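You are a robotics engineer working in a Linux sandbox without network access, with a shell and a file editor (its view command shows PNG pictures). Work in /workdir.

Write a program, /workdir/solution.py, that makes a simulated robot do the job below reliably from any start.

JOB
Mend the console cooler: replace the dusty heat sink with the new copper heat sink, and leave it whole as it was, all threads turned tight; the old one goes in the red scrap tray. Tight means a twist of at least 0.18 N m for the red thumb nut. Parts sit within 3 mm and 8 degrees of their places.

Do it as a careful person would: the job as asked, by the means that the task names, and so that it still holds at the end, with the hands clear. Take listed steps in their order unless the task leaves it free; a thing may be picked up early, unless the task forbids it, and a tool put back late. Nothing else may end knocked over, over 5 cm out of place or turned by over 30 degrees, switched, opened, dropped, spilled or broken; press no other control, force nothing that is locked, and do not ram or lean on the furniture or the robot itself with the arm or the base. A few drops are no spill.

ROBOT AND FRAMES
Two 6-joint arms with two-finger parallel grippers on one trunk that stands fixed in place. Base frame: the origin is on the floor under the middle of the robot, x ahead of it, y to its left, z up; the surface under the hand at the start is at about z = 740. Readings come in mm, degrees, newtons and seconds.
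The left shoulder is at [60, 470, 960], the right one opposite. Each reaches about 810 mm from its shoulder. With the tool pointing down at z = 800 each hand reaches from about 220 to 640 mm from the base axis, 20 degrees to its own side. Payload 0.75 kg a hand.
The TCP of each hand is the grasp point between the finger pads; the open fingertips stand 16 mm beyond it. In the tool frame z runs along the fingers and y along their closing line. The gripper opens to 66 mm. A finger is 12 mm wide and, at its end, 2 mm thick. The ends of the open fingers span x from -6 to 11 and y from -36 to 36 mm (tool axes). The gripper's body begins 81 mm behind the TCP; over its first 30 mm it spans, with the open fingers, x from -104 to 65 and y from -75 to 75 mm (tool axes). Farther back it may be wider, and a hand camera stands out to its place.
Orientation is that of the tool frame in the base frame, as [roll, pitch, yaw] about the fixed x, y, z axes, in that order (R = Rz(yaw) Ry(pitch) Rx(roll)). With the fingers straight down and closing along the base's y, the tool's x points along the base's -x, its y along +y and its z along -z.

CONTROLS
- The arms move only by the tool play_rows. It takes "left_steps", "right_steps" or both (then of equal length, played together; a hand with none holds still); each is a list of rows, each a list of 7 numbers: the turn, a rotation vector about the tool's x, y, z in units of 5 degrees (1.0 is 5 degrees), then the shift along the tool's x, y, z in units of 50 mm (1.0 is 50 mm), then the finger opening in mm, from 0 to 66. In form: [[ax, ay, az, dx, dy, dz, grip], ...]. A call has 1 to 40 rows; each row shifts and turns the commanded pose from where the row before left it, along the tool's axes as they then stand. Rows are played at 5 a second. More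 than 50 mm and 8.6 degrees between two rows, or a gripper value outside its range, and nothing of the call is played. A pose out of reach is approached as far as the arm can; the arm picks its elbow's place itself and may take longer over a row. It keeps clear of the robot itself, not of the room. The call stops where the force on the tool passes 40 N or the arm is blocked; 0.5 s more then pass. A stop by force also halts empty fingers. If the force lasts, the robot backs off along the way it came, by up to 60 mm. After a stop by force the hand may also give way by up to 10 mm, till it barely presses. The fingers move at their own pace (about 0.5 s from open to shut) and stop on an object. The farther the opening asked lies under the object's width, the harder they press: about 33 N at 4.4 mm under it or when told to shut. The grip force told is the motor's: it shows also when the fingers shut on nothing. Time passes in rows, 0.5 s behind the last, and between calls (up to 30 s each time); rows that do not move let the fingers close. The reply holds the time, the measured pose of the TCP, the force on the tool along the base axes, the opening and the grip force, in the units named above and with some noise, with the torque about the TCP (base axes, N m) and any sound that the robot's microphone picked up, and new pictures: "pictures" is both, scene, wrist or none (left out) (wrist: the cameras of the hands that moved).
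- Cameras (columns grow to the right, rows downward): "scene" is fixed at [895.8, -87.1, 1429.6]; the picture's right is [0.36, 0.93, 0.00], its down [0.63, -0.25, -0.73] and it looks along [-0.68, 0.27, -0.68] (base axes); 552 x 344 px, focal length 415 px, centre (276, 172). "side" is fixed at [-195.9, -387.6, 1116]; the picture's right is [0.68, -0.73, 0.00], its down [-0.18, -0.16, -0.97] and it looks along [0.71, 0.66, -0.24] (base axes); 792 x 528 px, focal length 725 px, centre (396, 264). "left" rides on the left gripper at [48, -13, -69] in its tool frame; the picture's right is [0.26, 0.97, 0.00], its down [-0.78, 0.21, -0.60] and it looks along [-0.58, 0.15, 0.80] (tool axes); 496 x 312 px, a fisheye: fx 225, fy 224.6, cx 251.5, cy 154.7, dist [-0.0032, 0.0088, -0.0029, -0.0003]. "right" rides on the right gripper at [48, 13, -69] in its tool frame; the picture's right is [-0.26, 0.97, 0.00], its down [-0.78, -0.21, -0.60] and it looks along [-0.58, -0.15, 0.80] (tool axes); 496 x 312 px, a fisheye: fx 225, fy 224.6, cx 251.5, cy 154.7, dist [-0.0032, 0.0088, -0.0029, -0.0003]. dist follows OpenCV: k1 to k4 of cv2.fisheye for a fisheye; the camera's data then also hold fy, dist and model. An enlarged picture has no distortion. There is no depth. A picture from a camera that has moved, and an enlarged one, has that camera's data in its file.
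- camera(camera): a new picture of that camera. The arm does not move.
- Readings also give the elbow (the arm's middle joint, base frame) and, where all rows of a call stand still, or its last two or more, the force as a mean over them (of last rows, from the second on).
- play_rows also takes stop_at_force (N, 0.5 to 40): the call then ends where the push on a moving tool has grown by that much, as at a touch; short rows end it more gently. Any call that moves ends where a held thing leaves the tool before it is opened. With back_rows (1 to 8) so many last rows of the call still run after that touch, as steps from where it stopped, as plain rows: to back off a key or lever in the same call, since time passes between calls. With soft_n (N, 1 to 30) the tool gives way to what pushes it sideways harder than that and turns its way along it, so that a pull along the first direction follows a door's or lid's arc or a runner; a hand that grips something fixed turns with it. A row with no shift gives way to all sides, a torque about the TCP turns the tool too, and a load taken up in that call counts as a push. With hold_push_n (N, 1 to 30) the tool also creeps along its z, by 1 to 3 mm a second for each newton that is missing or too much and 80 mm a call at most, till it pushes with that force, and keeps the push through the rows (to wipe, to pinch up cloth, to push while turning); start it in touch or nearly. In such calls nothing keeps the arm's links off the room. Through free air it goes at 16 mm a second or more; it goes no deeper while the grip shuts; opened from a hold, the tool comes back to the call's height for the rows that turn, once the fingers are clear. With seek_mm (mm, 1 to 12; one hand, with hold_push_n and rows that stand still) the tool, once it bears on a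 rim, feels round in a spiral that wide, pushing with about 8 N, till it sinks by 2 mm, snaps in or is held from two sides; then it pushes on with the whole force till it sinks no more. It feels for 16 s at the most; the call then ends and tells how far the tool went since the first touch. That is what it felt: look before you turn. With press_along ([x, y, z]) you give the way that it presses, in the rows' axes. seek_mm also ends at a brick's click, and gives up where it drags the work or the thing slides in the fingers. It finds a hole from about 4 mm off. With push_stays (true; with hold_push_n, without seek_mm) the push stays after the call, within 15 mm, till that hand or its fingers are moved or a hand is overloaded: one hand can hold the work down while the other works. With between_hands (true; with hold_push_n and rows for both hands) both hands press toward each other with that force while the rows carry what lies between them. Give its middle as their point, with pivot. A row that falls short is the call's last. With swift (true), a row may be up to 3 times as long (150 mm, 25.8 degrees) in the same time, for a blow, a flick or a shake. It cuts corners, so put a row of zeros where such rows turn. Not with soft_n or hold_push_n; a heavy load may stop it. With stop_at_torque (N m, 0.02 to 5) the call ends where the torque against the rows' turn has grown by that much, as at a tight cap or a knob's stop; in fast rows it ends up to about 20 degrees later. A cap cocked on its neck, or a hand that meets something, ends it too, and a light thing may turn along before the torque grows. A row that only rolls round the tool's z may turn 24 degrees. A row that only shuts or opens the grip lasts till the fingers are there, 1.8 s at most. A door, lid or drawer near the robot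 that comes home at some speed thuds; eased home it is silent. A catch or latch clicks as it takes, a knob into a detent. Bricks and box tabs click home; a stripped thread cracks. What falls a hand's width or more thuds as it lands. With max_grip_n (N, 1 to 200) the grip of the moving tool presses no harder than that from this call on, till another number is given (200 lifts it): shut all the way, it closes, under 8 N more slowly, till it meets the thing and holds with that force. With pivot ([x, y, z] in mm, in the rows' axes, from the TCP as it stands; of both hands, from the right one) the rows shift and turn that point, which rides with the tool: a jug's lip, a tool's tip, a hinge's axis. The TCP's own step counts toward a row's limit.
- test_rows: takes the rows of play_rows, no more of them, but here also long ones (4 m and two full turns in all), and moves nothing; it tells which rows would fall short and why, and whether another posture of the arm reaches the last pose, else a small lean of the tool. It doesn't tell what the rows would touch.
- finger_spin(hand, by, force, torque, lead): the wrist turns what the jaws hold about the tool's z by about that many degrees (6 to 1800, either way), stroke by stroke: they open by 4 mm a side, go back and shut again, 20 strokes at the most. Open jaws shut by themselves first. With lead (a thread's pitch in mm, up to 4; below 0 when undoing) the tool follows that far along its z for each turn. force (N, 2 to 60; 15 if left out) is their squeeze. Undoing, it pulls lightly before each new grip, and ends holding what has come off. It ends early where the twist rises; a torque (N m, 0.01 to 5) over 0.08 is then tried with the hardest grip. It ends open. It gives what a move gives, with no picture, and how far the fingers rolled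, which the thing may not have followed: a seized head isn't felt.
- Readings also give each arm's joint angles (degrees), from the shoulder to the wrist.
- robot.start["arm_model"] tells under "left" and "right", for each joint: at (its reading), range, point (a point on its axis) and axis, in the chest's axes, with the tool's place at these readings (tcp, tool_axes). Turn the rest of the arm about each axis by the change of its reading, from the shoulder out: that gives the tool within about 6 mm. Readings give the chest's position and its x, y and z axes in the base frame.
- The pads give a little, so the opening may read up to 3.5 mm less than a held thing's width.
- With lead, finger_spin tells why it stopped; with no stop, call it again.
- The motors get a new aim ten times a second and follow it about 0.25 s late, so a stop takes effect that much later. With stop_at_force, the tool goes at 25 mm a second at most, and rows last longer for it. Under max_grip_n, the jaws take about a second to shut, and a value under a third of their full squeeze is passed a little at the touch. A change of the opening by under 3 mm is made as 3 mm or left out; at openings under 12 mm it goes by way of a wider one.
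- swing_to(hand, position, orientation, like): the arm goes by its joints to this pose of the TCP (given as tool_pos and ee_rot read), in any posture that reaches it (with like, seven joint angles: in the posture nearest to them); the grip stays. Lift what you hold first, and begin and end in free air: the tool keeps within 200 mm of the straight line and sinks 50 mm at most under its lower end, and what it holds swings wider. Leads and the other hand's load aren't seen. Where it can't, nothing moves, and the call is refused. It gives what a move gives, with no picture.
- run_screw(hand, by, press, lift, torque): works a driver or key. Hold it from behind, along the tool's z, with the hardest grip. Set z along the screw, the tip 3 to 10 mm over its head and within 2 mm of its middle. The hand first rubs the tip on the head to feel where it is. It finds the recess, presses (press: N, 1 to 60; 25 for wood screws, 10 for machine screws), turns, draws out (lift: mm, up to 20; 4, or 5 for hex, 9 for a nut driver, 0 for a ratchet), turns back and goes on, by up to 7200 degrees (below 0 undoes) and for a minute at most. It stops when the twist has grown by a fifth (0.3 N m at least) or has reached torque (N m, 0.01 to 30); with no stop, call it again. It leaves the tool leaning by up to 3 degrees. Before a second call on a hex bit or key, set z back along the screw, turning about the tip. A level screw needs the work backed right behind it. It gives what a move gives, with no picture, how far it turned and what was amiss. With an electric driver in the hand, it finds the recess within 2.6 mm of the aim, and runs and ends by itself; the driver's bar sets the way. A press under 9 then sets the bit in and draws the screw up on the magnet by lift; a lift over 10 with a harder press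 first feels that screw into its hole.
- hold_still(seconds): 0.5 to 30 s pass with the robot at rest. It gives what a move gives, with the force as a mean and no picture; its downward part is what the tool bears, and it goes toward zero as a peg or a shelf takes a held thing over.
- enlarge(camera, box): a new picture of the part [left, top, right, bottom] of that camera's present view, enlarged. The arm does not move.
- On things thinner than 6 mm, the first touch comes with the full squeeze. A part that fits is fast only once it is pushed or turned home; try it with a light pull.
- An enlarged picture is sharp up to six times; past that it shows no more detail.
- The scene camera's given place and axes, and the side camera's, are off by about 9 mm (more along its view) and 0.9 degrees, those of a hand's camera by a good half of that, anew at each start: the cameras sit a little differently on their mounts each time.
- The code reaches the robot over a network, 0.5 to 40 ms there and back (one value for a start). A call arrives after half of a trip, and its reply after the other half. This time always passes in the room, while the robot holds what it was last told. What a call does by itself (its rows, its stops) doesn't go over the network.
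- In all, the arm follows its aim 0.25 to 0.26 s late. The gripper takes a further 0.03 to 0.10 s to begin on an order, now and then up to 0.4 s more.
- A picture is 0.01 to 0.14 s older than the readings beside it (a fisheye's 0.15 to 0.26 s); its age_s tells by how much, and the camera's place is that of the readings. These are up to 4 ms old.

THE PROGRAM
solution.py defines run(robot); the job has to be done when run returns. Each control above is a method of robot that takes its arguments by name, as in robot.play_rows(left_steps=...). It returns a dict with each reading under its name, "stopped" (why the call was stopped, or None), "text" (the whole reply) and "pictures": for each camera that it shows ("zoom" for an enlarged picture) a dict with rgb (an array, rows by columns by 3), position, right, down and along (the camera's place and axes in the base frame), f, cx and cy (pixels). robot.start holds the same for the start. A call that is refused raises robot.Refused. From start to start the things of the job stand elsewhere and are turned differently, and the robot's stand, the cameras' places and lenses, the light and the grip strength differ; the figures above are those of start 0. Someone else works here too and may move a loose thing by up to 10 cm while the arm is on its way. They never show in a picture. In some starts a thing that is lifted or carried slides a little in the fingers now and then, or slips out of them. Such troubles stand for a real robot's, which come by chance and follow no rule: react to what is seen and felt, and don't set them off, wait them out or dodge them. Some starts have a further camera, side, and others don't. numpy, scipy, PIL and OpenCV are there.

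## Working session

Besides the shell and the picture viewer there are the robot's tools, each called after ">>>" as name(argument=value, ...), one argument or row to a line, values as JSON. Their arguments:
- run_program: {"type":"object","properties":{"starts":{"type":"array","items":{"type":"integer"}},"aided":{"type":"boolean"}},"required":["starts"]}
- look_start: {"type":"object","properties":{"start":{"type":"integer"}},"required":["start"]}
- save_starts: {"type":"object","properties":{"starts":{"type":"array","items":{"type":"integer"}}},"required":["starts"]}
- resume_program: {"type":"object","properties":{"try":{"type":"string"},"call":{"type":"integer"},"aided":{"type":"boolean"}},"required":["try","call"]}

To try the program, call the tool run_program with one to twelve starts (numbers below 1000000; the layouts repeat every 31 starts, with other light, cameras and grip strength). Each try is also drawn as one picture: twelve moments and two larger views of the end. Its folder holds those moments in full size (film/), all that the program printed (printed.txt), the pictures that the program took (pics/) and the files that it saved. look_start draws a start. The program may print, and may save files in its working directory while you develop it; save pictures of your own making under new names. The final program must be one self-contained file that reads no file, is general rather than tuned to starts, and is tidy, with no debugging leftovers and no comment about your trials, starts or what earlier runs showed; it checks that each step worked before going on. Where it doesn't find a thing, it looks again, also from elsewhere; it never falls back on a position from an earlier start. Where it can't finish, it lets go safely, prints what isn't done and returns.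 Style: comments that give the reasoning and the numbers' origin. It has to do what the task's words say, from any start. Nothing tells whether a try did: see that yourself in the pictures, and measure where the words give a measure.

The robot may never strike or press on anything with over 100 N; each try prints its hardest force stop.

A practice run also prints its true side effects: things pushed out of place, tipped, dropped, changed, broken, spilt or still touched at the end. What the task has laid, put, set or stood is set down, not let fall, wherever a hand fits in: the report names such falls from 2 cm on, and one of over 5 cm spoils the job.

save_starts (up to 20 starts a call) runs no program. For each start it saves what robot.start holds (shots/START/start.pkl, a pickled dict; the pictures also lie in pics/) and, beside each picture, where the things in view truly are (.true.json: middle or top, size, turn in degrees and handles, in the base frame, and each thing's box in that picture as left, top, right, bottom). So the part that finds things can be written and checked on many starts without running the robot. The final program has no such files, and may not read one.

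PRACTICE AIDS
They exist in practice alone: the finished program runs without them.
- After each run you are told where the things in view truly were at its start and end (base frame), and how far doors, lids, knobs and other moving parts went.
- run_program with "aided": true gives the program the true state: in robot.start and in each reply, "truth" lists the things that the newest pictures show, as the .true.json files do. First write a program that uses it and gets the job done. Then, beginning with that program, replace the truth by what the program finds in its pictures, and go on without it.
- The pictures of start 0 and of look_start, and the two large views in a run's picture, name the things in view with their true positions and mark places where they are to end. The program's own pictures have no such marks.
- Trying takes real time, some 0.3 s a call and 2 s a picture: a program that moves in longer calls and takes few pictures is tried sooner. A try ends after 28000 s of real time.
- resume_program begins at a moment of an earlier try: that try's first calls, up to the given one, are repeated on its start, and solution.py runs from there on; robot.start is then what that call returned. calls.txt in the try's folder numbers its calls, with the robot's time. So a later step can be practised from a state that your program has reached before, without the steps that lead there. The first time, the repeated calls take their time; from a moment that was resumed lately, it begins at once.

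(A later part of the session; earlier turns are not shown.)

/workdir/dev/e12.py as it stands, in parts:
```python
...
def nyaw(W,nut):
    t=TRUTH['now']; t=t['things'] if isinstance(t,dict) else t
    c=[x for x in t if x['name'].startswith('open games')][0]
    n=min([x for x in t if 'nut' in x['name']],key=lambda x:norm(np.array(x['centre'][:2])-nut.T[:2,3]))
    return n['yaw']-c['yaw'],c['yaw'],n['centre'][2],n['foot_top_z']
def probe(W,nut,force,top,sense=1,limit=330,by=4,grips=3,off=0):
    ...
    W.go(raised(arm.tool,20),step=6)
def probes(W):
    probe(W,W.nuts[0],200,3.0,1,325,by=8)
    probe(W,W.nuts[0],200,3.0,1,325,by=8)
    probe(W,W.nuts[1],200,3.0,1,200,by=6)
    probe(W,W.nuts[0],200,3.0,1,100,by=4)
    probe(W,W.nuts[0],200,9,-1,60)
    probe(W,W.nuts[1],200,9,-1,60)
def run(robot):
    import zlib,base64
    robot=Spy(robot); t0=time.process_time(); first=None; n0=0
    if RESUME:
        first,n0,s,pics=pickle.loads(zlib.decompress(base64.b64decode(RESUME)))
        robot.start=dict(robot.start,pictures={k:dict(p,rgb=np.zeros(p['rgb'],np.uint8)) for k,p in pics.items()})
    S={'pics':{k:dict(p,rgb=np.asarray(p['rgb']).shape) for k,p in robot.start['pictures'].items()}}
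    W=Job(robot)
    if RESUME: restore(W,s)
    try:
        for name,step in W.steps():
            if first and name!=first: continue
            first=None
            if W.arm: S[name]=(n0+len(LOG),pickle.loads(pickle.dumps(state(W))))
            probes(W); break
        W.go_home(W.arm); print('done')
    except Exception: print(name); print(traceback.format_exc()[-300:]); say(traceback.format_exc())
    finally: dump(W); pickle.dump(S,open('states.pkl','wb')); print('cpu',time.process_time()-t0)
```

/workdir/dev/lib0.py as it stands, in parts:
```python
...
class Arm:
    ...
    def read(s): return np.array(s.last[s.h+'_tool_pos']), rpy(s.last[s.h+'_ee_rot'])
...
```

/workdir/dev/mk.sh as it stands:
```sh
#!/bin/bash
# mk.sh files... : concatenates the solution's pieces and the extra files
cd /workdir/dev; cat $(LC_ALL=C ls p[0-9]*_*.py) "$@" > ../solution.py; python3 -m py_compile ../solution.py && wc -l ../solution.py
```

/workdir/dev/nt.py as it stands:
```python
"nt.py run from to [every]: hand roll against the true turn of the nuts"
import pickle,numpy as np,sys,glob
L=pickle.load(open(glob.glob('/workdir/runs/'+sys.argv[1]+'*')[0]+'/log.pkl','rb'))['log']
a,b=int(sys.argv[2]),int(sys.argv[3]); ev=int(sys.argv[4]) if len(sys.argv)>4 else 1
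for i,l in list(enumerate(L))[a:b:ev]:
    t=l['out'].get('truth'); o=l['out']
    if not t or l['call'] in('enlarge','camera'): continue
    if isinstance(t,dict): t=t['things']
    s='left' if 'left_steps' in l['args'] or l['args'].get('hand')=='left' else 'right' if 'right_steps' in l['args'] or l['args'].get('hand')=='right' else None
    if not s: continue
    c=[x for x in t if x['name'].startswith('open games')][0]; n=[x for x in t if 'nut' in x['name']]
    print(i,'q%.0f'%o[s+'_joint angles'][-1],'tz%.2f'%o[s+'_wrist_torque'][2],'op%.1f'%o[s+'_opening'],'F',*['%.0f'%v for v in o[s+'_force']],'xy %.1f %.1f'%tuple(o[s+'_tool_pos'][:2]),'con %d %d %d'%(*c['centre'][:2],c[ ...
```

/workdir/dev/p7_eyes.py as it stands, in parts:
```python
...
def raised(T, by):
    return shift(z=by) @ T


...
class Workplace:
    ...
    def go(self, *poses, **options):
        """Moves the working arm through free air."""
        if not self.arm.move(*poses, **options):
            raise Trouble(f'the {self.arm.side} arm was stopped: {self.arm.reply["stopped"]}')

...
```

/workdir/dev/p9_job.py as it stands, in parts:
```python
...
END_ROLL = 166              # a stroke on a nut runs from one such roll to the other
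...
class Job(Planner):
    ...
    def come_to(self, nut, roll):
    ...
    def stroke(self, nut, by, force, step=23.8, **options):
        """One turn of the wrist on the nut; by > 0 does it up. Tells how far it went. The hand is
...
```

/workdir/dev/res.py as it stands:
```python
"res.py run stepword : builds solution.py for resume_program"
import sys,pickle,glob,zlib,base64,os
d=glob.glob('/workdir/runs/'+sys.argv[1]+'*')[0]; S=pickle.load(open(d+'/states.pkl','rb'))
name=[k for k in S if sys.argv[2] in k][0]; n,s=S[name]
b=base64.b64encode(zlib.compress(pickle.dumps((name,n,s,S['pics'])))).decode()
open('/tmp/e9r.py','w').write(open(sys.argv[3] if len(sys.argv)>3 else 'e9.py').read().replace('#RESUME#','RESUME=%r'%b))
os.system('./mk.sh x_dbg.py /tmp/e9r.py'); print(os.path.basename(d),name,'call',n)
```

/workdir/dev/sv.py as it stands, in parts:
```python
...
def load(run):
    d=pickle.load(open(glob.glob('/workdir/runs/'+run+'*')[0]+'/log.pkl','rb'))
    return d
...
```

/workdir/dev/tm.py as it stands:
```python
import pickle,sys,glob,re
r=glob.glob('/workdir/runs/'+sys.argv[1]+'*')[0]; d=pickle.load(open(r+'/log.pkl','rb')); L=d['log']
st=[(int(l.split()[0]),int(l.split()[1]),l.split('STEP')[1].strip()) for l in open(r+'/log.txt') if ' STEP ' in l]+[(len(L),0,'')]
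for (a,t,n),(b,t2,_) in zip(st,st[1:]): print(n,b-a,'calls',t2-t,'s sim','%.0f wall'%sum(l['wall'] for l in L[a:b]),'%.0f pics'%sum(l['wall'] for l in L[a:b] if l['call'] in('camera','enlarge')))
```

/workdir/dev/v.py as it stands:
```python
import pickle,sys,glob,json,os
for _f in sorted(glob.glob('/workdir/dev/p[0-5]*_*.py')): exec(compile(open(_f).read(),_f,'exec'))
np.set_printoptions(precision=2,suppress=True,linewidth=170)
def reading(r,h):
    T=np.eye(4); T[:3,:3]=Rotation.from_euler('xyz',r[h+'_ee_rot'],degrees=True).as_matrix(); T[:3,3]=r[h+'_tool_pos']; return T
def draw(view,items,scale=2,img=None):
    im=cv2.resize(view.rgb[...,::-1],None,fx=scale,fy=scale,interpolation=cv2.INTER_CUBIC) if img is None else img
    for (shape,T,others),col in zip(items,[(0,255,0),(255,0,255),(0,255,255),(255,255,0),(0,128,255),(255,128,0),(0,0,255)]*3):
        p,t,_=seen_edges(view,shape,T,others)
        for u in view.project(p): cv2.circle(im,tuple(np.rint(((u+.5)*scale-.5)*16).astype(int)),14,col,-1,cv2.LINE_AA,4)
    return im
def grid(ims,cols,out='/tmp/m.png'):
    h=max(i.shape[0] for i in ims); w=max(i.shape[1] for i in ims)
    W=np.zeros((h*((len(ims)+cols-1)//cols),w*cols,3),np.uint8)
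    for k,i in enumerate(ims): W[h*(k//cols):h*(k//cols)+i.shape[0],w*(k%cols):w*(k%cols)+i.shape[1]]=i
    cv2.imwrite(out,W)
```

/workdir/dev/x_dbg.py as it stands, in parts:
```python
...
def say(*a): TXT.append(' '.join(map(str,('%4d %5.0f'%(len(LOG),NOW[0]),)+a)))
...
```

```bash
cd /workdir/runs; grep -v "fit p" 025_start0/log.txt | cut -c1-1200 | grep -v "grip\|rolled"
```

```text
  12    99   rise 0.2 -> 0.6
  17   109   rise 2.0 -> 1.7
  22   120   rise 2.7 -> 2.7
  27   130   rise 3.3 -> 3.5
  32   140   rise 4.1 -> 4.3
  37   150   rise 5.5 -> 5.3
  46   164   rise 5.7 -> 5.7
  51   174   rise 5.5 -> 5.6
  52   175 undone (101.0, -86.0, 852.0, [845.0, 860.0])
  68   201 probe second thumb nut 200 yaw 0.0 (0.0, -87.0, 846.0, [839.0, 854.0]) 2/-0:1.5,0.23,26.0,-0.3 5/-0:2.9,0.47,26.0,-0.5 9/-0:2.9,0.44,26.2,-0.6 13/-0:2.5,0.40,26.6,-1.7 18/-0:1.6,0.28,26.4,-2.2 23/-0:1.0,0.19,26.0,-3.8
  71   203   rise 0.3 -> 0.1
  97   238 probe second thumb nut 200 yaw 0.0 (52.0, -87.0, 846.0, [839.0, 854.0]) -2/-2:1.8,-0.27,26.0,0.0 -6/-6:1.6,-0.31,26.0,0.0 -11/-10:1.5,-0.25,26.0,0.1 -15/-14:1.1,-0.16,26.0,0.1 -19/-19:1.0,-0.15,26.0,0.2 -23/-23:0.6,-0.12,26.0,0.2 -27/-27:0.7,-0.04,26.0,0.2 -32/-31:0.2,-0.05,26.0,0.2 -36/-36:0.2,-0.07,26.0,0.2 -40/-39:0.3,-0.07,26.0,0.2 -44/-43:0.4,-0.07,26.0,0.2 -48/-48:0.0,-0.03,26.0,0.2 -52/-52:0.0,-0.05,26.0,0.2
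 100   240   rise -0.4 -> -0.1
 129   279 probe second thumb nut 200 yaw 52.0 (-1.0, -87.0, 846.0, [839.0, 854.0]) 4/4:0.6,0.05,26.8,-0.0 8/8:0.5,0.09,26.8,0.0 12/12:0.6,-0.01,26.8,0.0 16/16:0.4,0.06,26.8,0.1 20/20:0.7,0.01,26.8,0.0 24/24:0.5,0.01,26.8,-0.0 27/27:1.2,0.11,26.8,0.0 31/31:1.0,0.14,26.8,0.1 35/35:1.4,0.20,26.8,0.1 39/38:1.5,0.18,26.8,0.1 43/39:1.0,0.13,26.6,0.7 48/39:0.7,0.06,26.2,0.2 51/40:1.5,0.16,26.0,0.6 54/43:2.1,0.25,26.0,0.6 58/47:2.4,0.33,26.0,0.6 62/51:1.9,0.27,26.0,0.7 65/52:3.1,0.41,26.0,0.4 69/53:3.1,0.41,26.0,-0.5 73/53:3.1,0.40,26.4,-1.8 78/53:2.7,0.33,26.8,-2.9
 132   281   rise -0.3 -> -0.2
 135   284 probe second thumb nut 200 yaw 0.0 (-1.0, -87.0, 846.0, [839.0, 854.0]) 2/1:1.7,0.26,26.8,0.2
 138   286   rise -0.3 -> -0.2
 148   299   lift miss [0.4 0.2 2.8] [0.4, 0.6, -5.5] 27.2
 149   300   lift miss [-0.1  0.   0.1] [-0.1, 1.0, -6.6] 27.2
 150   301   lift miss [-0.  -0.4  2.3] [0.5, -0.7, -4.9] 27.2
 151   302   lift miss [ 0.8 -0.8  2.6] [-0.1, 0.6, -6.0] 27.2
 151   302 lifted (102.0, -87.0, 885.0, [878.0, 893.0])
 160   315   lower -0.7 4:4.4(0.7,-0.0)4 2:2.9(0.3,-0.1)3 0:2.4(-0.1,-0.1)0 -2:-0.2(0.4,-0.5)8 -4:-0.7(0.6,-0.4)10 -6:-0.8(0.5,-0.4)-4
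 160   315 lower -0.6935346975859602
 161   316 put (204.0, -87.0, 852.0, [845.0, 860.0])
 174   336   rise 4.6 -> 4.6
 174   336 stroke (234.0, -87.0, 851.0, [844.0, 859.0])
 181   348   rise 3.5 -> 3.6
 181   348 stroke (264.0, -87.0, 850.0, [843.0, 858.0])
 188   359   rise 2.4 -> 2.6
 188   359 stroke (-66.0, -87.0, 850.0, [842.0, 857.0])
 195   371   rise 1.6 -> 1.6
 195   371 stroke (-37.0, -87.0, 849.0, [841.0, 856.0])
 201   382   rise 1.3 -> 1.0
 201   382 stroke (-7.0, -87.0, 848.0, [840.0, 855.0])
 251   437 probe first thumb nut 200 yaw -7.0 (24.0, -87.0, 847.0, [839.0, 854.0]) 7/8:1.0,0.02,26.8,0.0 15/16:1.0,0.02,26.8,0.1 23/24:1.2,0.08,26.8,0.1 31/32:1.0,0.03,26.8,0.1 39/40:1.1,0.03,26.8,0.2 48/48:1.0,0.01,26.8,0.2 55/56:1.2,0.07,26.8,0.3 64/64:1.0,0.03,26.8,0.4 71/72:1.1,0.08,26.8,0.4 80/80:0.8,0.03,26.8,0.5 88/88:0.8,0.03,26.8,0.6 96/96:0.8,0.06,26.8,0.5 104/104:1.0,0.04,26.8,0.5 112/112:0.9,0.04,26.8,0.6 120/120:1.0,0.00,26.8,0.6 128/128:0.9,0.05,26.8,0.1 135/136:1.1,0.10,26.8,0.2 144/144:0.8,0.00,26.8,0.2 152/153:0.8,0.01,26.8,0.3 160/161:0.8,-0.03,26.8,0.4 167/168:1.2,0.04,26.8,0.5 176/177:0.9,-0.01,26.8,0.5 183/-175:1.0,0.13,26.8,0.6 192/-167:1.0,-0.01,26.8,0.6 200/-159:0.8,0.02,26.8,0.7 208/-151:0.7,0.00,26.8,0.8 216/-143:0.7,0.03,26.8,0.9 224/-135:0.8,0.10,26.8,1.0 232/-127:0.5,0.08,26.8,1.1 240/-119:0.5,0.05,26.8,1.1 248/-111:0.7,0.05,26.8,1.2 256/-103:0.7,0.11,26.8,1.3 264/-95:0.8,0.08,26.8,1.3 272/-87:0.7,0.05,26.8,1.3 280/-79:0.7,0.06,26.8,1.4 288/-71:0.9,0.10,26.8,1.4 296/-63:0.7,0.11,26.8,1.4 303/-55:1.1,0.06,26.8,1.4 312/-47:0.9,0.06,26.8,1.3 320/-39:1.0,0.08,26.8,1.3 328/-31:1.0,0.09,26.8,1.1
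 254   439   rise 0.9 -> 0.9
 290   487 probe first thumb nut 200 yaw 24.0 (202.0, -86.0, 846.0, [839.0, 854.0]) 7/7:1.3,0.06,26.8,-0.0 15/15:1.2,0.08,26.8,0.0 24/23:1.0,0.03,26.8,0.2 31/31:1.4,0.07,26.8,0.3 39/39:1.2,0.05,26.8,0.5 48/48:1.1,0.05,26.8,0.6 55/56:1.3,0.10,26.8,0.7 64/64:1.1,0.06,26.8,0.8 71/72:1.4,0.06,26.8,0.9 80/80:1.1,0.11,26.8,1.0 88/88:1.1,-0.02,26.8,0.9 95/96:1.3,0.11,26.8,1.0 103/104:1.2,0.04,26.8,0.6 112/112:1.1,0.01,26.8,0.5 120/120:1.1,0.01,26.8,0.4 128/128:0.8,0.04,26.8,0.4 136/136:1.1,0.06,26.8,0.5 144/144:0.9,0.02,26.8,0.5 152/152:1.0,0.09,26.8,0.7 159/160:1.4,0.14,26.8,0.9 167/167:1.8,0.14,26.8,0.9 174/175:2.2,0.23,26.8,1.1 183/175:1.7,0.12,26.6,1.0 190/175:2.2,0.19,26.0,0.9 198/-178:2.6,0.29,26.0,0.8 205/-178:3.3,0.43,26.4,-0.9
 293   489   rise -0.4 -> 0.4
 315   516 probe first thumb nut 200 yaw 202.0 (239.0, -86.0, 846.0, [839.0, 854.0]) -3/-1:0.7,-0.24,26.8,0.2 -7/-1:0.7,-0.26,26.8,0.3 -11/-1:0.2,-0.12,26.4,0.2 -14/-1:1.0,-0.23,26.2,0.1 -18/-3:1.4,-0.31,26.0,-0.0 -22/-7:1.0,-0.28,26.0,0.0 -26/-11:1.0,-0.25,26.0,0.1 -31/-15:0.8,-0.24,26.0,0.2 -35/-20:0.2,-0.18,26.0,0.2 -39/-24:0.5,-0.13,26.0,0.2 -44/-29:0.7,-0.03,26.0,0.3 -48/-33:0.5,-0.01,26.0,0.4 -52/-37:0.3,-0.08,26.0,0.6
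 318   518   rise 0.3 -> 0.4
```

```bash
cd /workdir/runs; python3 - <<'E'
import pickle,numpy as np
L=pickle.load(open('021_start0/log.pkl','rb'))['log']
prev=None
for i,l in enumerate(L):
    t=l['out'].get('truth')
    if not t: continue
    t=t['things'] if isinstance(t,dict) else t
    c=[x for x in t if x['name'].startswith('open games')]
    n=[x for x in t if 'nut' in x['name'] and x['centre'][2]<870 and x['centre'][2]>830]
    b=[x for x in t if 'bar' in x['name']]
    if not c: continue
    s=' | '.join('y%d yaw %d z %d %s t%d'%(x['centre'][1]//50*50,(x['yaw']-c[0]['yaw'])%360,x['centre'][2],x['foot_top_z'],x['tilt']) for x in n)+' bar '+str([(x['centre'][2],x['foot_top_z'],x['tilt']) for x in b])
    if s!=prev: print(i,s)
    prev=s
E
grep "lower\|STEP" 021_start0/log.txt | cut -c1-330
```

```text
0  bar [(834.0, [830.0, 839.0], 0)]
15 y150 yaw 102 z 869 [861.0, 877.0] t1 bar [(834.0, [830.0, 839.0], 0)]
17 y150 yaw 102 z 867 [859.0, 875.0] t1 bar [(834.0, [830.0, 839.0], 0)]
18 y150 yaw 103 z 865 [857.0, 872.0] t1 bar [(834.0, [830.0, 839.0], 0)]
19 y150 yaw 103 z 861 [853.0, 869.0] t1 bar [(834.0, [830.0, 839.0], 0)]
20 y150 yaw 103 z 860 [852.0, 867.0] t1 bar [(834.0, [830.0, 839.0], 0)]
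21 y150 yaw 103 z 863 [855.0, 871.0] t1 bar [(834.0, [830.0, 839.0], 0)]
22 y150 yaw 103 z 862 [854.0, 870.0] t0 bar [(834.0, [830.0, 839.0], 0)]
23 y150 yaw 103 z 861 [854.0, 869.0] t0 bar [(834.0, [830.0, 839.0], 0)]
24 y150 yaw 103 z 859 [852.0, 867.0] t1 bar [(834.0, [830.0, 839.0], 0)]
25 y150 yaw 103 z 858 [850.0, 865.0] t1 bar [(834.0, [830.0, 839.0], 0)]
26 y150 yaw 103 z 855 [847.0, 863.0] t1 bar [(834.0, [830.0, 839.0], 0)]
27 y150 yaw 103 z 854 [846.0, 862.0] t1 bar [(834.0, [830.0, 839.0], 0)]
28 y150 yaw 103 z 852 [845.0, 860.0] t0 bar [(834.0, [830.0, 839.0], 0)]
43 y150 yaw 130 z 852 [844.0, 859.0] t0 bar [(834.0, [830.0, 839.0], 0)]
48 y150 yaw 158 z 851 [843.0, 858.0] t0 bar [(834.0, [830.0, 839.0], 0)]
53 y150 yaw 188 z 850 [842.0, 857.0] t0 bar [(834.0, [830.0, 839.0], 0)]
54 y150 yaw 187 z 850 [842.0, 857.0] t0 bar [(834.0, [830.0, 839.0], 0)]
61 y150 yaw 188 z 850 [842.0, 857.0] t0 bar [(834.0, [830.0, 839.0], 0)]
62 y150 yaw 216 z 849 [841.0, 856.0] t0 bar [(834.0, [830.0, 839.0], 0)]
67 y150 yaw 247 z 848 [840.0, 855.0] t0 bar [(834.0, [830.0, 839.0], 0)]
72 y150 yaw 341 z 847 [840.0, 855.0] t0 bar [(834.0, [830.0, 839.0], 0)]
98 y150 yaw 341 z 847 [840.0, 855.0] t0 | y50 yaw 93 z 867 [859.0, 875.0] t0 bar [(834.0, [830.0, 839.0], 0)]
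99 y150 yaw 341 z 847 [840.0, 855.0] t0 | y50 yaw 93 z 865 [857.0, 872.0] t1 bar [(834.0, [830.0, 839.0], 0)]
100 y150 yaw 341 z 847 [840.0, 855.0] t0 | y50 yaw 93 z 862 [855.0, 870.0] t1 bar [(834.0, [830.0, 839.0], 0)]
101 y150 yaw 341 z 847 [840.0, 855.0] t0 | y50 yaw 93 z 861 [853.0, 868.0] t0 bar [(834.0, [830.0, 839.0], 0)]
102 y150 yaw 341 z 847 [840.0, 855.0] t0 | y50 yaw 93 z 860 [852.0, 868.0] t0 bar [(834.0, [830.0, 839.0], 0)]
103 y150 yaw 341 z 847 [840.0, 855.0] t0 | y50 yaw 93 z 859 [852.0, 867.0] t1 bar [(834.0, [830.0, 839.0], 0)]
104 y150 yaw 341 z 847 [840.0, 855.0] t0 | y50 yaw 93 z 859 [851.0, 866.0] t0 bar [(834.0, [830.0, 839.0], 0)]
105 y150 yaw 341 z 847 [840.0, 855.0] t0 | y50 yaw 93 z 855 [848.0, 863.0] t0 bar [(834.0, [830.0, 839.0], 0)]
107 y150 yaw 341 z 847 [840.0, 855.0] t0 | y50 yaw 93 z 854 [847.0, 862.0] t0 bar [(834.0, [830.0, 839.0], 0)]
108 y150 yaw 341 z 847 [840.0, 855.0] t0 | y50 yaw 93 z 852 [845.0, 860.0] t0 bar [(834.0, [830.0, 839.0], 0)]
124 y150 yaw 342 z 847 [840.0, 855.0] t0 | y50 yaw 122 z 851 [844.0, 859.0] t0 bar [(834.0, [830.0, 839.0], 0)]
132 y150 yaw 342 z 847 [840.0, 855.0] t0 | y50 yaw 151 z 851 [843.0, 858.0] t0 bar [(835.0, [830.0, 839.0], 0)]
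133 y150 yaw 342 z 847 [840.0, 855.0] t0 | y50 yaw 151 z 850 [843.0, 858.0] t0 bar [(834.0, [830.0, 839.0], 0)]
139 y150 yaw 342 z 847 [840.0, 855.0] t0 | y50 yaw 180 z 850 [842.0, 857.0] t0 bar [(834.0, [830.0, 839.0], 0)]
144 y150 yaw 342 z 847 [840.0, 855.0] t0 | y50 yaw 210 z 849 [841.0, 856.0] t0 bar [(834.0, [830.0, 839.0], 0)]
153 y150 yaw 341 z 847 [840.0, 855.0] t0 | y50 yaw 243 z 848 [840.0, 855.0] t0 bar [(834.0, [830.0, 839.0], 0)]
162 y150 yaw 341 z 847 [840.0, 855.0] t0 | y50 yaw 273 z 847 [839.0, 854.0] t0 bar [(834.0, [830.0, 839.0], 0)]
171 y150 yaw 341 z 847 [840.0, 855.0] t0 | y50 yaw 42 z 846 [839.0, 854.0] t0 bar [(835.0, [829.0, 840.0], 1)]
184 y150 yaw 341 z 847 [840.0, 855.0] t0 | y50 yaw 25 z 846 [839.0, 854.0] t0 bar [(835.0, [829.0, 840.0], 1)]
185 y150 yaw 341 z 847 [840.0, 855.0] t0 | y50 yaw 18 z 846 [839.0, 854.0] t0 bar [(835.0, [829.0, 840.0], 1)]
186 y150 yaw 341 z 847 [840.0, 855.0] t0 | y50 yaw 14 z 846 [839.0, 854.0] t0 bar [(835.0, [829.0, 840.0], 1)]
201 y150 yaw 342 z 847 [840.0, 855.0] t0 | y50 yaw 14 z 846 [839.0, 854.0] t0 bar [(835.0, [829.0, 840.0], 1)]
202 y150 yaw 146 z 847 [839.0, 854.0] t0 | y50 yaw 14 z 846 [839.0, 854.0] t0 bar [(834.0, [830.0, 839.0], 0)]
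203 y150 yaw 138 z 847 [839.0, 854.0] t0 | y50 yaw 14 z 846 [839.0, 854.0] t0 bar [(834.0, [830.0, 839.0], 0)]
204 y150 yaw 134 z 847 [839.0, 854.0] t0 | y50 yaw 14 z 846 [839.0, 854.0] t0 bar [(834.0, [830.0, 839.0], 0)]
235 y150 yaw 128 z 847 [839.0, 854.0] t0 | y50 yaw 14 z 846 [839.0, 854.0] t0 bar [(834.0, [830.0, 839.0], 0)]
236 y150 yaw 101 z 847 [839.0, 854.0] t0 | y50 yaw 14 z 846 [839.0, 854.0] t0 bar [(834.0, [830.0, 839.0], 0)]
   0   621 STEP put on the first thumb nut
  10   631   lower None 2:0.8(-1.0,1.6)4 0:-0.6(-1.2,-0.9)3
  31   653   lower 5.5 12:12.2(0.2,-0.2)3 10:10.8(0.6,-0.1)3 8.6:8.6(-0.3,0.3)-1 6.6:6.8(0.4,-0.3)4 4.6:5.6(-0.0,-0.1)8 2.6:5.5(0.1,-0.1)14 0.6:5.6(0.0,-0.1)0
  35   656 STEP run down the first thumb nut
  77   732 STEP put on the second thumb nut
  87   748   lower None 2:4.0(0.1,-0.5)3 0:1.6(0.2,0.3)2
 112   774   lower 5.7 12:12.2(-0.4,0.8)-2 10:8.8(-0.6,1.0)2 8.6:8.7(-0.5,1.1)-0 6.6:7.3(-0.5,0.3)-1 4.6:5.7(-0.3,0.5)7 2.6:5.6(-0.1,0.4)5 0.6:5.7(-0.1,0.4)4 -1.4:5.6(-0.3,0.5)1
 116   777 STEP run down the second thumb nut
 176   874 STEP tighten the thumb nuts
```

```bash
cd /workdir/runs; cat > ../dev/nz.py <<'E'
"nz.py run from to : bounds on each nut's height at the first call, from the true turn and rounded heights"
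import pickle,numpy as np,sys,glob
L=pickle.load(open(glob.glob('/workdir/runs/'+sys.argv[1]+'*')[0]+'/log.pkl','rb'))['log']
a,b=int(sys.argv[2]),int(sys.argv[3]); sense=int(sys.argv[4])
S={}
for i,l in list(enumerate(L))[a:b]:
    t=l['out'].get('truth')
    if not t: continue
    t=t['things'] if isinstance(t,dict) else t
    c=[x for x in t if x['name'].startswith('open games')]
    if not c: continue
    c=c[0]
    for x in t:
        if 'nut' in x['name'] and 840<x['centre'][2]<853 and x['foot_top_z'][0]<845:
            k=int(np.sign((x['centre'][0]-c['centre'][0])*np.cos(np.radians(c['yaw']))+(x['centre'][1]-c['centre'][1])*np.sin(np.radians(c['yaw']))))
            y=x['yaw']-c['yaw']; s=S.setdefault(k,dict(y=y,tot=0,lo=0,hi=1e4,first=(i,y%360)))
            d=((y-s['y'])*sense+15)%360-15; s['tot']+=d*sense; s['y']=y
            lo=max(x['foot_top_z'][0]-.5,x['centre'][2]-8); hi=min(x['foot_top_z'][0]+.5,x['centre'][2]-7)
            s['lo']=max(s['lo'],lo-s['tot']/360); s['hi']=min(s['hi'],hi-s['tot']/360)
for k,s in S.items(): print('side',k,'first',s['first'],'turned',s['tot'],'z first %.2f..%.2f'%(s['lo'],s['hi']),'z last %.2f..%.2f'%(s['lo']+s['tot']/360,s['hi']+s['tot']/360))
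E
python3 ../dev/nz.py 025 0 34 1; python3 ../dev/nz.py 025 162 292 -1; grep -n STEP 019_start0/log.txt | head -6;  python3 ../dev/nz.py 019 46 175 1; python3 ../dev/nz.py 021 40 176 -1; python3 ../dev/nz.py 024 0 110 -1;  python3 ../dev/nz.py 023 0 42 1
```

```text
side -1 first (0, 0.0) turned 1958.0 z first 838.81..838.81 z last 844.25..844.25
side 1 first (0, 0.0) turned 0.0 z first 838.50..839.00 z last 838.50..839.00
side 1 first (162, 0.0) turned 0.0 z first 838.50..839.00 z last 838.50..839.00
side -1 first (170, 234.0) turned -1832.0 z first 843.92..843.91 z last 838.83..838.82
1:   0     0 STEP look the workplace over
14:  46    76 STEP undo the first thumb nut
39:  83   161 STEP take off the first thumb nut
50: 108   196 STEP undo the second thumb nut
75: 158   284 STEP take off the second thumb nut
86: 183   318 STEP take off the clamp bar
side -1 first (46, 0.0) turned 1988.0 z first 838.81..838.81 z last 844.33..844.33
side 1 first (46, 0.0) turned 1981.0 z first 838.75..838.83 z last 844.25..844.33
side -1 first (43, 130.0) turned -1589.0 z first 844.00..844.17 z last 839.59..839.76
side 1 first (124, 122.0) turned -1880.0 z first 843.92..843.92 z last 838.70..838.70
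side -1 first (0, 341.0) turned -325.0 z first 839.67..839.68 z last 838.76..838.77
side 1 first (0, 42.0) turned -1.0 z first 838.50..839.00 z last 838.50..839.00
side -1 first (0, 0.0) turned 125.0 z first 838.83..838.84 z last 839.18..839.19
side 1 first (0, 0.0) turned 0.0 z first 838.50..839.00 z last 838.50..839.00
```

```bash
cd /workdir/dev; python3 - <<'E'
s=open('e12.py').read()
i=s.index('def probes('); j=s.index('def run(')
new='''def spin(W,nut,by):
    W.come_to(nut,-np.sign(by)*END_ROLL)
    while abs(by)>5:
        b=np.clip(by,-330,330); W.stroke(nut,b,33); by-=b; say('spun',nut.name,b,nyaw(W,nut))
    W.go(raised(W.arm.tool,20),step=6)
def probes(W):
    n,m=W.nuts
    spin(W,n,-660)
    probe(W,m,200,3.0,1,320,by=8)
    probe(W,m,200,9,-1,60,by=6)
    spin(W,m,-660)
    spin(W,n,660+180)
    probe(W,n,200,3.0,1,320,by=8)
    probe(W,n,200,9,-1,60,by=6)
'''
s=s[:i]+new+s[j:]
open('e14.py','w').write(s)
E
python3 res.py 021 'tighten' e14.py
```

```text
1726 ../solution.py
021_start0 tighten the thumb nuts call 614
```

>>> resume_program(
  try="021_start0",
  call=614,
  aided=true,
)

```text
start 0: the program ran to its end; ended at 1177 s after 234 calls; force stops 0; side effects: none; picture: runs/026_start0/film.png
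truly, at the start (base frame, mm): open games console middle [369.0, 101.0, 801.0], turned -86.0 degrees; copper heat sink middle [449.0, -75.0, 768.0], turned -17.0 degrees; blue air collar middle [374.0, 102.0, 813.0], turned -86.0 degrees; processor fan middle [374.0, 102.0, 822.0], turned -86.0 degrees; clamp bar middle [374.0, 102.0, 834.0], turned -86.0 degrees; red thumb nut middle [371.0, 149.0, 846.0], turned -86.0 degrees; red thumb nut middle [377.0, 54.0, 846.0], turned -86.0 degrees; dusty heat sink middle [374.0, 102.0, 787.0], turned -86.0 degrees; scrap tray top [416.0, 305.0, 756.0], turned -91.0 degrees; beige job board middle [356.0, 62.0, 746.0], turned -91.0 degrees; console cooler leaflet middle [635.0, 13.0, 873.0], turned -102.0 degrees; red scrap tray middle [416.0, 305.0, 766.0], turned -91.0 degrees
truly, at the end (base frame, mm): open games console middle [355.0, 109.0, 801.0], turned -88.0 degrees; copper heat sink middle [360.0, 109.0, 787.0], turned 92.0 degrees; blue air collar middle [360.0, 110.0, 813.0], turned -87.0 degrees; processor fan middle [360.0, 110.0, 823.0], turned -87.0 degrees; clamp bar middle [360.0, 110.0, 835.0], turned -87.0 degrees; red thumb nut middle [358.0, 157.0, 846.0], turned -167.0 degrees; red thumb nut middle [361.0, 61.0, 848.0], turned 88.0 degrees; dusty heat sink middle [416.0, 304.0, 772.0], turned -31.0 degrees; scrap tray top [416.0, 305.0, 756.0], turned -91.0 degrees; red scrap tray middle [416.0, 305.0, 766.0], turned -91.0 degrees; beige job board middle [356.0, 62.0, 746.0], turned -91.0 degrees
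done
cpu 3.992630123
```

```bash
cd /workdir/runs; grep "probe\|spun" 026_start0/log.txt | cut -c1-1200
```

```text
  13   899 spun first thumb nut -330 (-49.0, -89.0, 848.0, [841.0, 856.0])
  18   909 spun first thumb nut -330 (-80.0, -89.0, 849.0, [841.0, 856.0])
  59   963 probe second thumb nut 200 yaw 42.0 (195.0, -89.0, 846.0, [838.0, 853.0]) 8/9:0.6,0.04,26.6,0.0 16/17:0.6,0.01,26.6,0.0 24/25:0.3,0.07,26.6,-0.0 32/33:0.5,0.05,26.6,-0.0 40/41:0.1,0.07,26.6,-0.1 48/49:0.2,0.03,26.6,-0.2 56/57:0.6,0.05,26.6,-0.2 64/65:0.2,0.05,26.6,-0.2 72/73:0.2,0.05,26.6,-0.2 80/81:0.1,0.04,26.6,-0.3 88/89:0.1,0.07,26.6,-0.3 96/97:0.2,0.08,26.4,-0.4 104/104:0.4,0.08,26.4,-0.4 112/112:0.1,0.07,26.4,-0.3 120/120:0.2,0.08,26.4,-0.5 128/128:0.5,0.12,26.4,-0.4 136/136:0.6,0.13,26.4,-0.4 144/144:0.5,0.14,26.4,-0.5 151/152:0.7,0.11,26.4,-0.5 159/160:0.7,0.13,26.4,-0.4 167/168:0.9,0.15,26.4,-0.4 175/176:0.7,0.16,26.4,-0.4 183/-177:1.1,0.16,26.4,-0.4 191/-172:1.3,0.22,26.8,-0.1 199/-169:1.1,0.22,26.8,-0.4 207/-168:0.6,0.14,26.4,0.6 215/-167:1.2,0.20,26.0,0.5 222/-164:1.7,0.23,26.2,0.1 230/-158:1.8,0.31,26.4,-0.4 238/-154:1.7,0.29,26.6,-1.5 248/-153:0.5,0.09,26.4,-3.2
  69   973 probe second thumb nut 200 yaw 195.0 (187.0, -89.0, 846.0, [838.0, 853.0]) 7/-0:0.8,0.09,26.4,0.3 14/2:1.6,0.27,26.0,-0.5 22/5:1.8,0.31,26.2,-1.6 30/8:1.6,0.30,26.6,-2.5 39/8:0.9,0.17,26.2,-4.3
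  79   983 probe second thumb nut 200 yaw 187.0 (178.0, -90.0, 846.0, [838.0, 853.0]) 7/1:0.7,0.11,26.4,-0.0 14/3:1.7,0.29,26.0,-0.4 22/5:1.8,0.29,26.4,-1.5 30/8:1.6,0.28,26.6,-1.0 39/9:0.8,0.16,26.0,-1.4
 102  1007 probe second thumb nut 200 yaw 178.0 (236.0, -90.0, 846.0, [838.0, 853.0]) -5/-4:1.7,-0.21,26.4,-0.1 -11/-8:1.6,-0.27,26.4,-0.4 -17/-13:1.3,-0.19,26.4,-0.7 -23/-16:1.5,-0.25,26.6,-1.0 -29/-21:1.8,-0.27,26.6,-1.2 -35/-27:1.3,-0.17,26.6,-1.5 -41/-33:0.9,-0.17,26.6,-1.7 -47/-39:0.9,-0.20,26.6,-1.7 -53/-45:1.1,-0.12,26.6,-1.8 -59/-52:0.9,-0.16,26.6,-2.0 -65/-58:0.9,-0.11,26.6,-2.0
 118  1028 spun second thumb nut -330 (206.0, -90.0, 847.0, [839.0, 854.0])
 123  1038 spun second thumb nut -330 (176.0, -90.0, 848.0, [840.0, 855.0])
 137  1065 spun first thumb nut 330 (-49.0, -90.0, 848.0, [841.0, 856.0])
 142  1074 spun first thumb nut 330 (-18.0, -89.0, 847.0, [840.0, 855.0])
 150  1084 spun first thumb nut 180 (161.0, -88.0, 847.0, [839.0, 854.0])
 197  1136 probe first thumb nut 200 yaw 161.0 (243.0, -88.0, 846.0, [838.0, 854.0]) 8/8:0.1,0.03,26.0,-0.1 16/15:0.4,0.03,26.0,-0.1 24/24:0.3,0.01,26.0,-0.1 32/32:0.3,0.03,26.0,-0.1 40/40:0.2,0.02,26.0,-0.2 48/48:0.0,0.00,26.0,-0.2 56/56:0.1,0.01,26.0,-0.2 64/63:0.1,-0.01,26.0,-0.2 72/71:0.1,-0.03,26.0,-0.3 80/79:0.2,-0.05,26.0,-0.3 88/87:0.2,0.00,26.0,-0.4 96/95:0.2,0.02,26.0,-0.5 104/103:0.3,0.11,26.0,-0.4 112/111:0.1,0.03,26.0,-0.5 120/118:0.5,0.10,26.0,-0.5 128/126:0.3,0.06,26.0,-0.6 136/135:0.3,0.05,26.0,-1.0 144/143:0.0,0.02,26.0,-1.1 152/151:0.0,0.00,26.0,-1.0 160/158:0.5,0.08,26.0,-1.1 168/167:0.2,-0.04,26.0,-1.0 176/174:0.4,0.10,26.0,-1.0 184/-177:0.3,0.06,26.0,-0.9 192/-170:0.4,0.08,26.0,-0.9 200/-161:0.3,0.07,26.0,-0.9 208/-154:0.3,0.06,26.0,-0.8 215/-146:0.7,0.11,26.0,-0.7 223/-138:0.9,0.11,26.0,-0.7 231/-130:0.8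,0.09,26.0,-0.6 239/-122:0.7,0.15,26.0,-0.5 247/-114:0.5,0.10,26.0,-0.5 255/-107:0.8,0.11,26.0,-0.5 263/-100:1.1,0.17,26.0,-0.6 270/-94:1.5,0.23,26.2,-0.8 278/-88:1.5,0.24,26.2,-1.1 286/-85:1.7,0.31,26.4,-2.0 295/-83:1.0,0.19,25.8,-2.4 303/-82:1.2,0.17,25.6,-3.0
 206  1144 probe first thumb nut 200 yaw 242.0 (235.0, -88.0, 846.0, [838.0, 854.0]) 6/1:1.4,0.18,26.0,-0.3 14/4:1.8,0.29,26.2,-0.8 21/7:2.1,0.35,26.4,-1.7
 229  1167 probe first thumb nut 200 yaw 235.0 (-79.0, -88.0, 846.0, [838.0, 854.0]) -5/-1:1.3,-0.23,26.8,0.0 -11/-3:1.1,-0.12,26.6,0.2 -17/-4:0.9,-0.11,26.0,0.2 -23/-6:1.4,-0.19,26.0,0.1 -29/-9:1.8,-0.23,26.0,0.2 -35/-16:1.3,-0.15,26.0,0.2 -41/-22:1.5,-0.16,26.0,0.2 -47/-28:1.0,-0.18,26.0,0.2 -53/-34:1.0,-0.08,26.0,0.2 -59/-40:0.9,-0.13,26.0,0.2 -65/-46:1.0,-0.13,26.0,0.2
```

```bash
cd /workdir/dev; python3 - <<'E'
s=open('e14.py').read()
i=s.index('def probes('); j=s.index('def run(')
new='''def probes(W):
    n,m=W.nuts
    spin(W,m,-110)
    spin(W,n,240)
    for k in range(4):
        probe(W,m,200,3.0,1,28,by=5,grips=2)
        probe(W,n,200,3.0,1,28,by=5,grips=2)
    spin(W,n,-660)
    probe(W,m,200,9,-1,60,by=5)
'''
s=s[:i]+new+s[j:]
open('e15.py','w').write(s)
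E
python3 res.py 021 'tighten' e15.py
```

```text
1726 ../solution.py
021_start0 tighten the thumb nuts call 614
```

>>> resume_program(
  try="021_start0",
  call=614,
  aided=true,
)

```text
start 0: the program ran to its end; ended at 1142 s after 224 calls; force stops 0; side effects: none; picture: runs/027_start0/film.png
truly, at the start (base frame, mm): open games console middle [369.0, 101.0, 801.0], turned -86.0 degrees; copper heat sink middle [449.0, -75.0, 768.0], turned -17.0 degrees; blue air collar middle [374.0, 102.0, 813.0], turned -86.0 degrees; processor fan middle [374.0, 102.0, 822.0], turned -86.0 degrees; clamp bar middle [374.0, 102.0, 834.0], turned -86.0 degrees; red thumb nut middle [371.0, 149.0, 846.0], turned -86.0 degrees; red thumb nut middle [377.0, 54.0, 846.0], turned -86.0 degrees; dusty heat sink middle [374.0, 102.0, 787.0], turned -86.0 degrees; scrap tray top [416.0, 305.0, 756.0], turned -91.0 degrees; beige job board middle [356.0, 62.0, 746.0], turned -91.0 degrees; console cooler leaflet middle [635.0, 13.0, 873.0], turned -102.0 degrees; red scrap tray middle [416.0, 305.0, 766.0], turned -91.0 degrees
truly, at the end (base frame, mm): open games console middle [359.0, 105.0, 801.0], turned -89.0 degrees; copper heat sink middle [365.0, 105.0, 787.0], turned 91.0 degrees; blue air collar middle [365.0, 106.0, 813.0], turned -89.0 degrees; processor fan middle [365.0, 106.0, 822.0], turned -89.0 degrees; clamp bar middle [365.0, 105.0, 835.0], turned -89.0 degrees; red thumb nut middle [363.0, 153.0, 848.0], turned -144.0 degrees; red thumb nut middle [365.0, 58.0, 846.0], turned 38.0 degrees; dusty heat sink middle [416.0, 305.0, 772.0], turned -31.0 degrees; scrap tray top [416.0, 305.0, 756.0], turned -91.0 degrees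; red scrap tray middle [416.0, 305.0, 766.0], turned -91.0 degrees; beige job board middle [356.0, 62.0, 746.0], turned -91.0 degrees
done
cpu 4.486717081
```

```bash
cd /workdir/runs; grep "probe\|spun" 027_start0/log.txt | cut -c1-700
```

```text
  14   896 spun second thumb nut -110 (151.0, -89.0, 846.0, [839.0, 854.0])
  29   923 spun first thumb nut 240 (102.0, -88.0, 846.0, [839.0, 854.0])
  44   940 probe second thumb nut 200 yaw 151.0 (122.0, -88.0, 846.0, [839.0, 854.0]) 5/5:0.5,0.01,26.0,0.1 10/10:0.4,0.07,26.0,0.0 15/15:0.4,0.06,26.0,0.0 20/19:0.4,0.02,26.0,-0.0 25/24:0.5,0.03,26.0,-0.0 30/29:0.4,0.05,26.0,-0.1
  65   960 probe first thumb nut 200 yaw 102.0 (72.0, -88.0, 846.0, [839.0, 854.0]) 4/5:0.9,0.03,26.0,0.1 9/10:0.8,0.03,26.0,0.0 14/15:0.8,-0.01,26.0,0.0 19/20:0.7,0.01,26.0,0.0 24/25:0.7,0.05,26.0,0.0 29/30:0.7,0.03,26.0,-0.0
  85   980 probe second thumb nut 200 yaw 122.0 (93.0, -88.0, 846.0, [839.0, 854.0]) 5/5:0.3,0.06,26.0,-0.0 9/10:0.7,0.09,26.0,-0.0 14/14:0.7,0.05,26.0,-0.0 19/19:0.8,0.08,26.0,0.0 24/24:0.7,0.03,26.0,0.0 29/29:0.7,0.10,26.0,-0.1
 103   998 probe first thumb nut 200 yaw 72.0 (43.0, -88.0, 846.0, [839.0, 854.0]) 5/4:0.5,-0.04,26.0,0.0 9/9:0.6,-0.01,26.0,-0.0 15/14:0.5,0.03,26.0,0.1 19/19:1.0,0.16,26.0,0.1 24/24:0.7,0.05,26.0,0.1 29/29:0.9,0.15,26.0,0.1
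 124  1019 probe second thumb nut 200 yaw 93.0 (63.0, -88.0, 846.0, [839.0, 854.0]) 4/4:1.2,0.16,26.0,0.0 9/9:1.6,0.19,26.0,0.0 13/13:1.9,0.23,26.0,0.1 18/17:2.2,0.31,26.0,0.3 23/21:2.4,0.31,26.0,0.3 28/26:2.5,0.37,26.0,0.4 32/30:3.0,0.34,26.0,0.4
 142  1038 probe first thumb nut 200 yaw 43.0 (17.0, -88.0, 846.0, [839.0, 854.0]) 3/3:1.9,0.24,26.0,0.0 8/8:2.1,0.26,26.0,0.0 13/13:2.4,0.30,26.0,-0.0 18/17:2.7,0.30,26.0,0.0 22/22:2.9,0.43,26.2,-0.0 27/26:3.3,0.54,26.2,-0.1
 156  1052 probe second thumb nut 200 yaw 63.0 (62.0, -89.0, 846.0, [839.0, 854.0]) 3/-0:2.5,0.39,26.0,0.3 7/1:3.3,0.42,26.2,0.2
 169  1064 probe first thumb nut 200 yaw 18.0 (16.0, -89.0, 846.0, [839.0, 854.0]) 2/2:3.2,0.44,26.4,-0.0
 189  1096 spun first thumb nut -330 (-25.0, -89.0, 847.0, [840.0, 855.0])
 196  1107 spun first thumb nut -330 (-55.0, -89.0, 848.0, [841.0, 856.0])
 219  1132 probe second thumb nut 200 yaw 62.0 (127.0, -89.0, 846.0, [839.0, 854.0]) -5/-5:0.3,-0.04,26.0,0.0 -10/-10:0.3,-0.07,26.0,0.0 -15/-15:0.3,-0.07,26.0,0.0 -19/-19:0.6,-0.09,26.0,0.1 -24/-24:0.7,-0.03,26.0,0.1 -30/-30:0.4,-0.09,26.0,0.1 -35/-35:0.5,-0.01,26.0,0.2 -40/-40:0.5,-0.02,26.0,0.1 -44/-44:0.7,-0.03,26.0,0.2 -50/-50:0.4,-0.06,26.0,0.1 -55/-55:0.5,-0.03,26.0,0.1 -59/-60:0.5,-0.05,26.0,0.2 -65/-65:0.3,-0.05,26.0,0.3
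```

```bash
cd /workdir/dev; cat sv.py; grep -n "held p" ../runs/019_start0/log.txt | head -12; python3 tm.py 019
```

```text
"sv.py run cols size pics... : the logged pictures with their fits"
from v import *
def load(run):
    d=pickle.load(open(glob.glob('/workdir/runs/'+run+'*')[0]+'/log.pkl','rb'))
    return d
def pic(d,k):
    p=dict(d['pics'][k][1]); p['rgb']=cv2.imdecode(p['rgb'],1); return p
def render(d,k,size,fits=True):
    p=pic(d,k); im=np.clip((p['rgb'][...,::-1]/245.)**.7*255,0,255).astype(np.uint8); sc=size/im.shape[1]
    im=cv2.resize(im,None,fx=sc,fy=sc,interpolation=cv2.INTER_AREA if sc<1 else cv2.INTER_CUBIC); txt='p%d c%d'%(k,d['pics'][k][0])
    for f,col in zip([f for f in d['fits'] if f['pic']==k and fits],[(0,255,0),(255,0,255),(0,255,255),(255,255,0)]*3):
        for u in f['px'][::2]: cv2.circle(im,tuple(np.rint(((u+.5)*sc-.5)*16).astype(int)),11,col,-1,cv2.LINE_AA,4)
        txt+=' %s %.2f'%(f['name'].split()[0][:4]+f['name'].split()[-1][:3],f['share'])
    cv2.putText(im,txt,(4,14),0,.45,(0,255,255),1,cv2.LINE_AA); return im
if __name__=='__main__':
    d=load(sys.argv[1])
    grid([render(d,int(k.rstrip('n')),int(sys.argv[3]),k[-1]!='n') for k in sys.argv[4:]],int(sys.argv[2]))
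48:  99   185   held p21 first thumb nut 0.59 174 moved [-1.7 -1.  -0.4  0.2 -0.2 -0. ]
84: 174   308   held p27 second thumb nut 0.55 180 moved [-1.2 -0.4 -1.   0.1 -0.4  0. ]
96: 200   342   held p29 clamp bar 0.89 166 moved [ 1.7  0.1 -0.3  0.  -0.2  0.2]
107: 225   375   held p31 fan 0.82 336 moved [ 1.5  0.1 -1.5 -0.1  0.   0.3]
120: 252   408   held p33 air collar 0.75 407 moved [-0.   0.1  0.5 -0.1 -0.3 -0.2]
131: 277   438   held p35 dusty heat sink 0.81 958 moved [ 1.   0.1  0.7  0.1 -0.2 -0. ]
143: 305   479   held p39 copper heat sink 0.95 870 moved [ 1.1  0.2 -1.1  0.   0.7 -0.1]
157: 340   516   held p43 air collar 0.77 409 moved [-0.7  0.1 -1.7 -0.1  0.1 -0.2]
171: 384   565   held p47 fan 0.82 333 moved [ 0.2  0.2  0.   0.1  0.4 -0.1]
185: 419   603   held p51 clamp bar 0.83 164 moved [-1.   0.1 -1.5  0.   0.3 -0. ]
look the workplace over 46 calls 76 s sim 57 wall 9 pics
undo the first thumb nut 37 calls 85 s sim 208 wall 2 pics
take off the first thumb nut 25 calls 35 s sim 39 wall 1 pics
undo the second thumb nut 50 calls 88 s sim 150 wall 3 pics
take off the second thumb nut 25 calls 34 s sim 36 wall 1 pics
take off the clamp bar 26 calls 35 s sim 43 wall 1 pics
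take off the fan 25 calls 32 s sim 32 wall 1 pics
take off the air collar 27 calls 34 s sim 35 wall 1 pics
put the dusty heat sink in the tray 27 calls 31 s sim 30 wall 2 pics
fit the copper heat sink 35 calls 45 s sim 45 wall 3 pics
fit the air collar 44 calls 48 s sim 54 wall 2 pics
fit the fan 35 calls 38 s sim 47 wall 2 pics
fit the clamp bar 36 calls 40 s sim 52 wall 2 pics
put on the first thumb nut 3 calls -621 s sim 3 wall 1 pics
```

```bash
cd /workdir/dev; python3 sv.py 019 3 440 21n 27n 29n 31n 33n 35n
```

```text
Traceback (most recent call last):
  File "/workdir/dev/sv.py", line 2, in <module>
    from v import *
  File "/workdir/dev/v.py", line 2, in <module>
    for _f in sorted(glob.glob('/workdir/dev/p[0-5]*_*.py')): exec(compile(open(_f).read(),_f,'exec'))
                                                              ~~~~^^^^^^^^^^^^^^^^^^^^^^^^^^^^^^^^^^^^
  File "/workdir/dev/p0_head.py", line 6, in <module>
    from scipy import ndimage
  File "/workdir/dev/nt.py", line 4, in <module>
    a,b=int(sys.argv[2]),int(sys.argv[3]); ev=int(sys.argv[4]) if len(sys.argv)>4 else 1
                                              ~~~^^^^^^^^^^^^^
ValueError: invalid literal for int() with base 10: '21n'
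```

View /tmp/m.png

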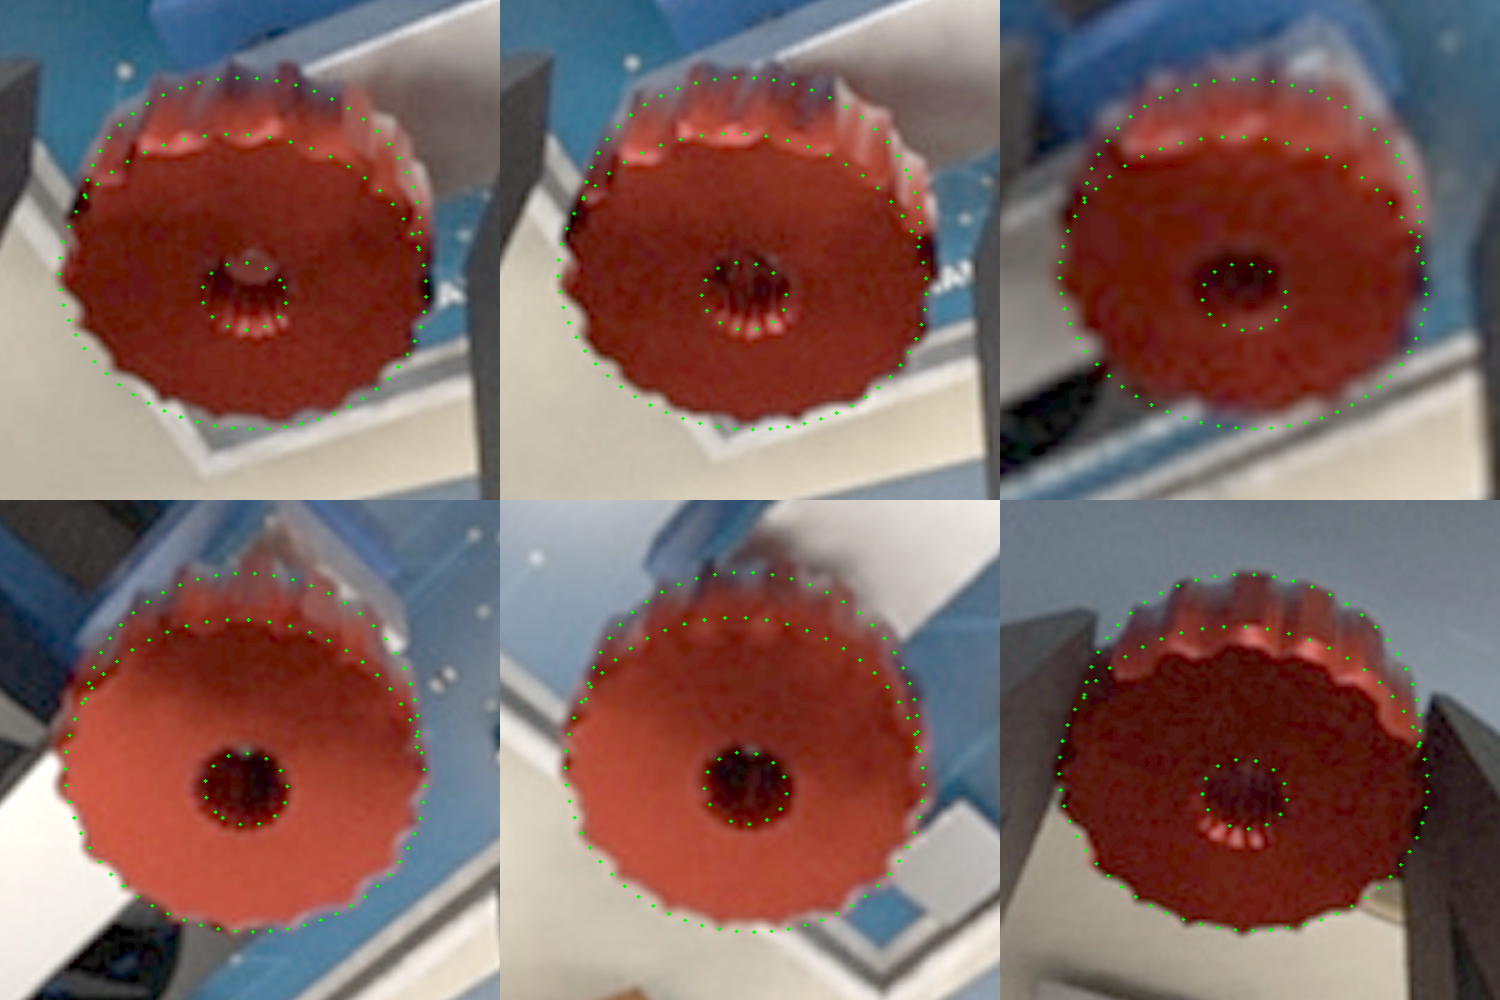

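```bash
cd /workdir/dev; mv nt.py nuttab.py; python3 sv.py 019 3 440 21n 27n 29n 31n 33n 35n
```

```text
(no output)
```

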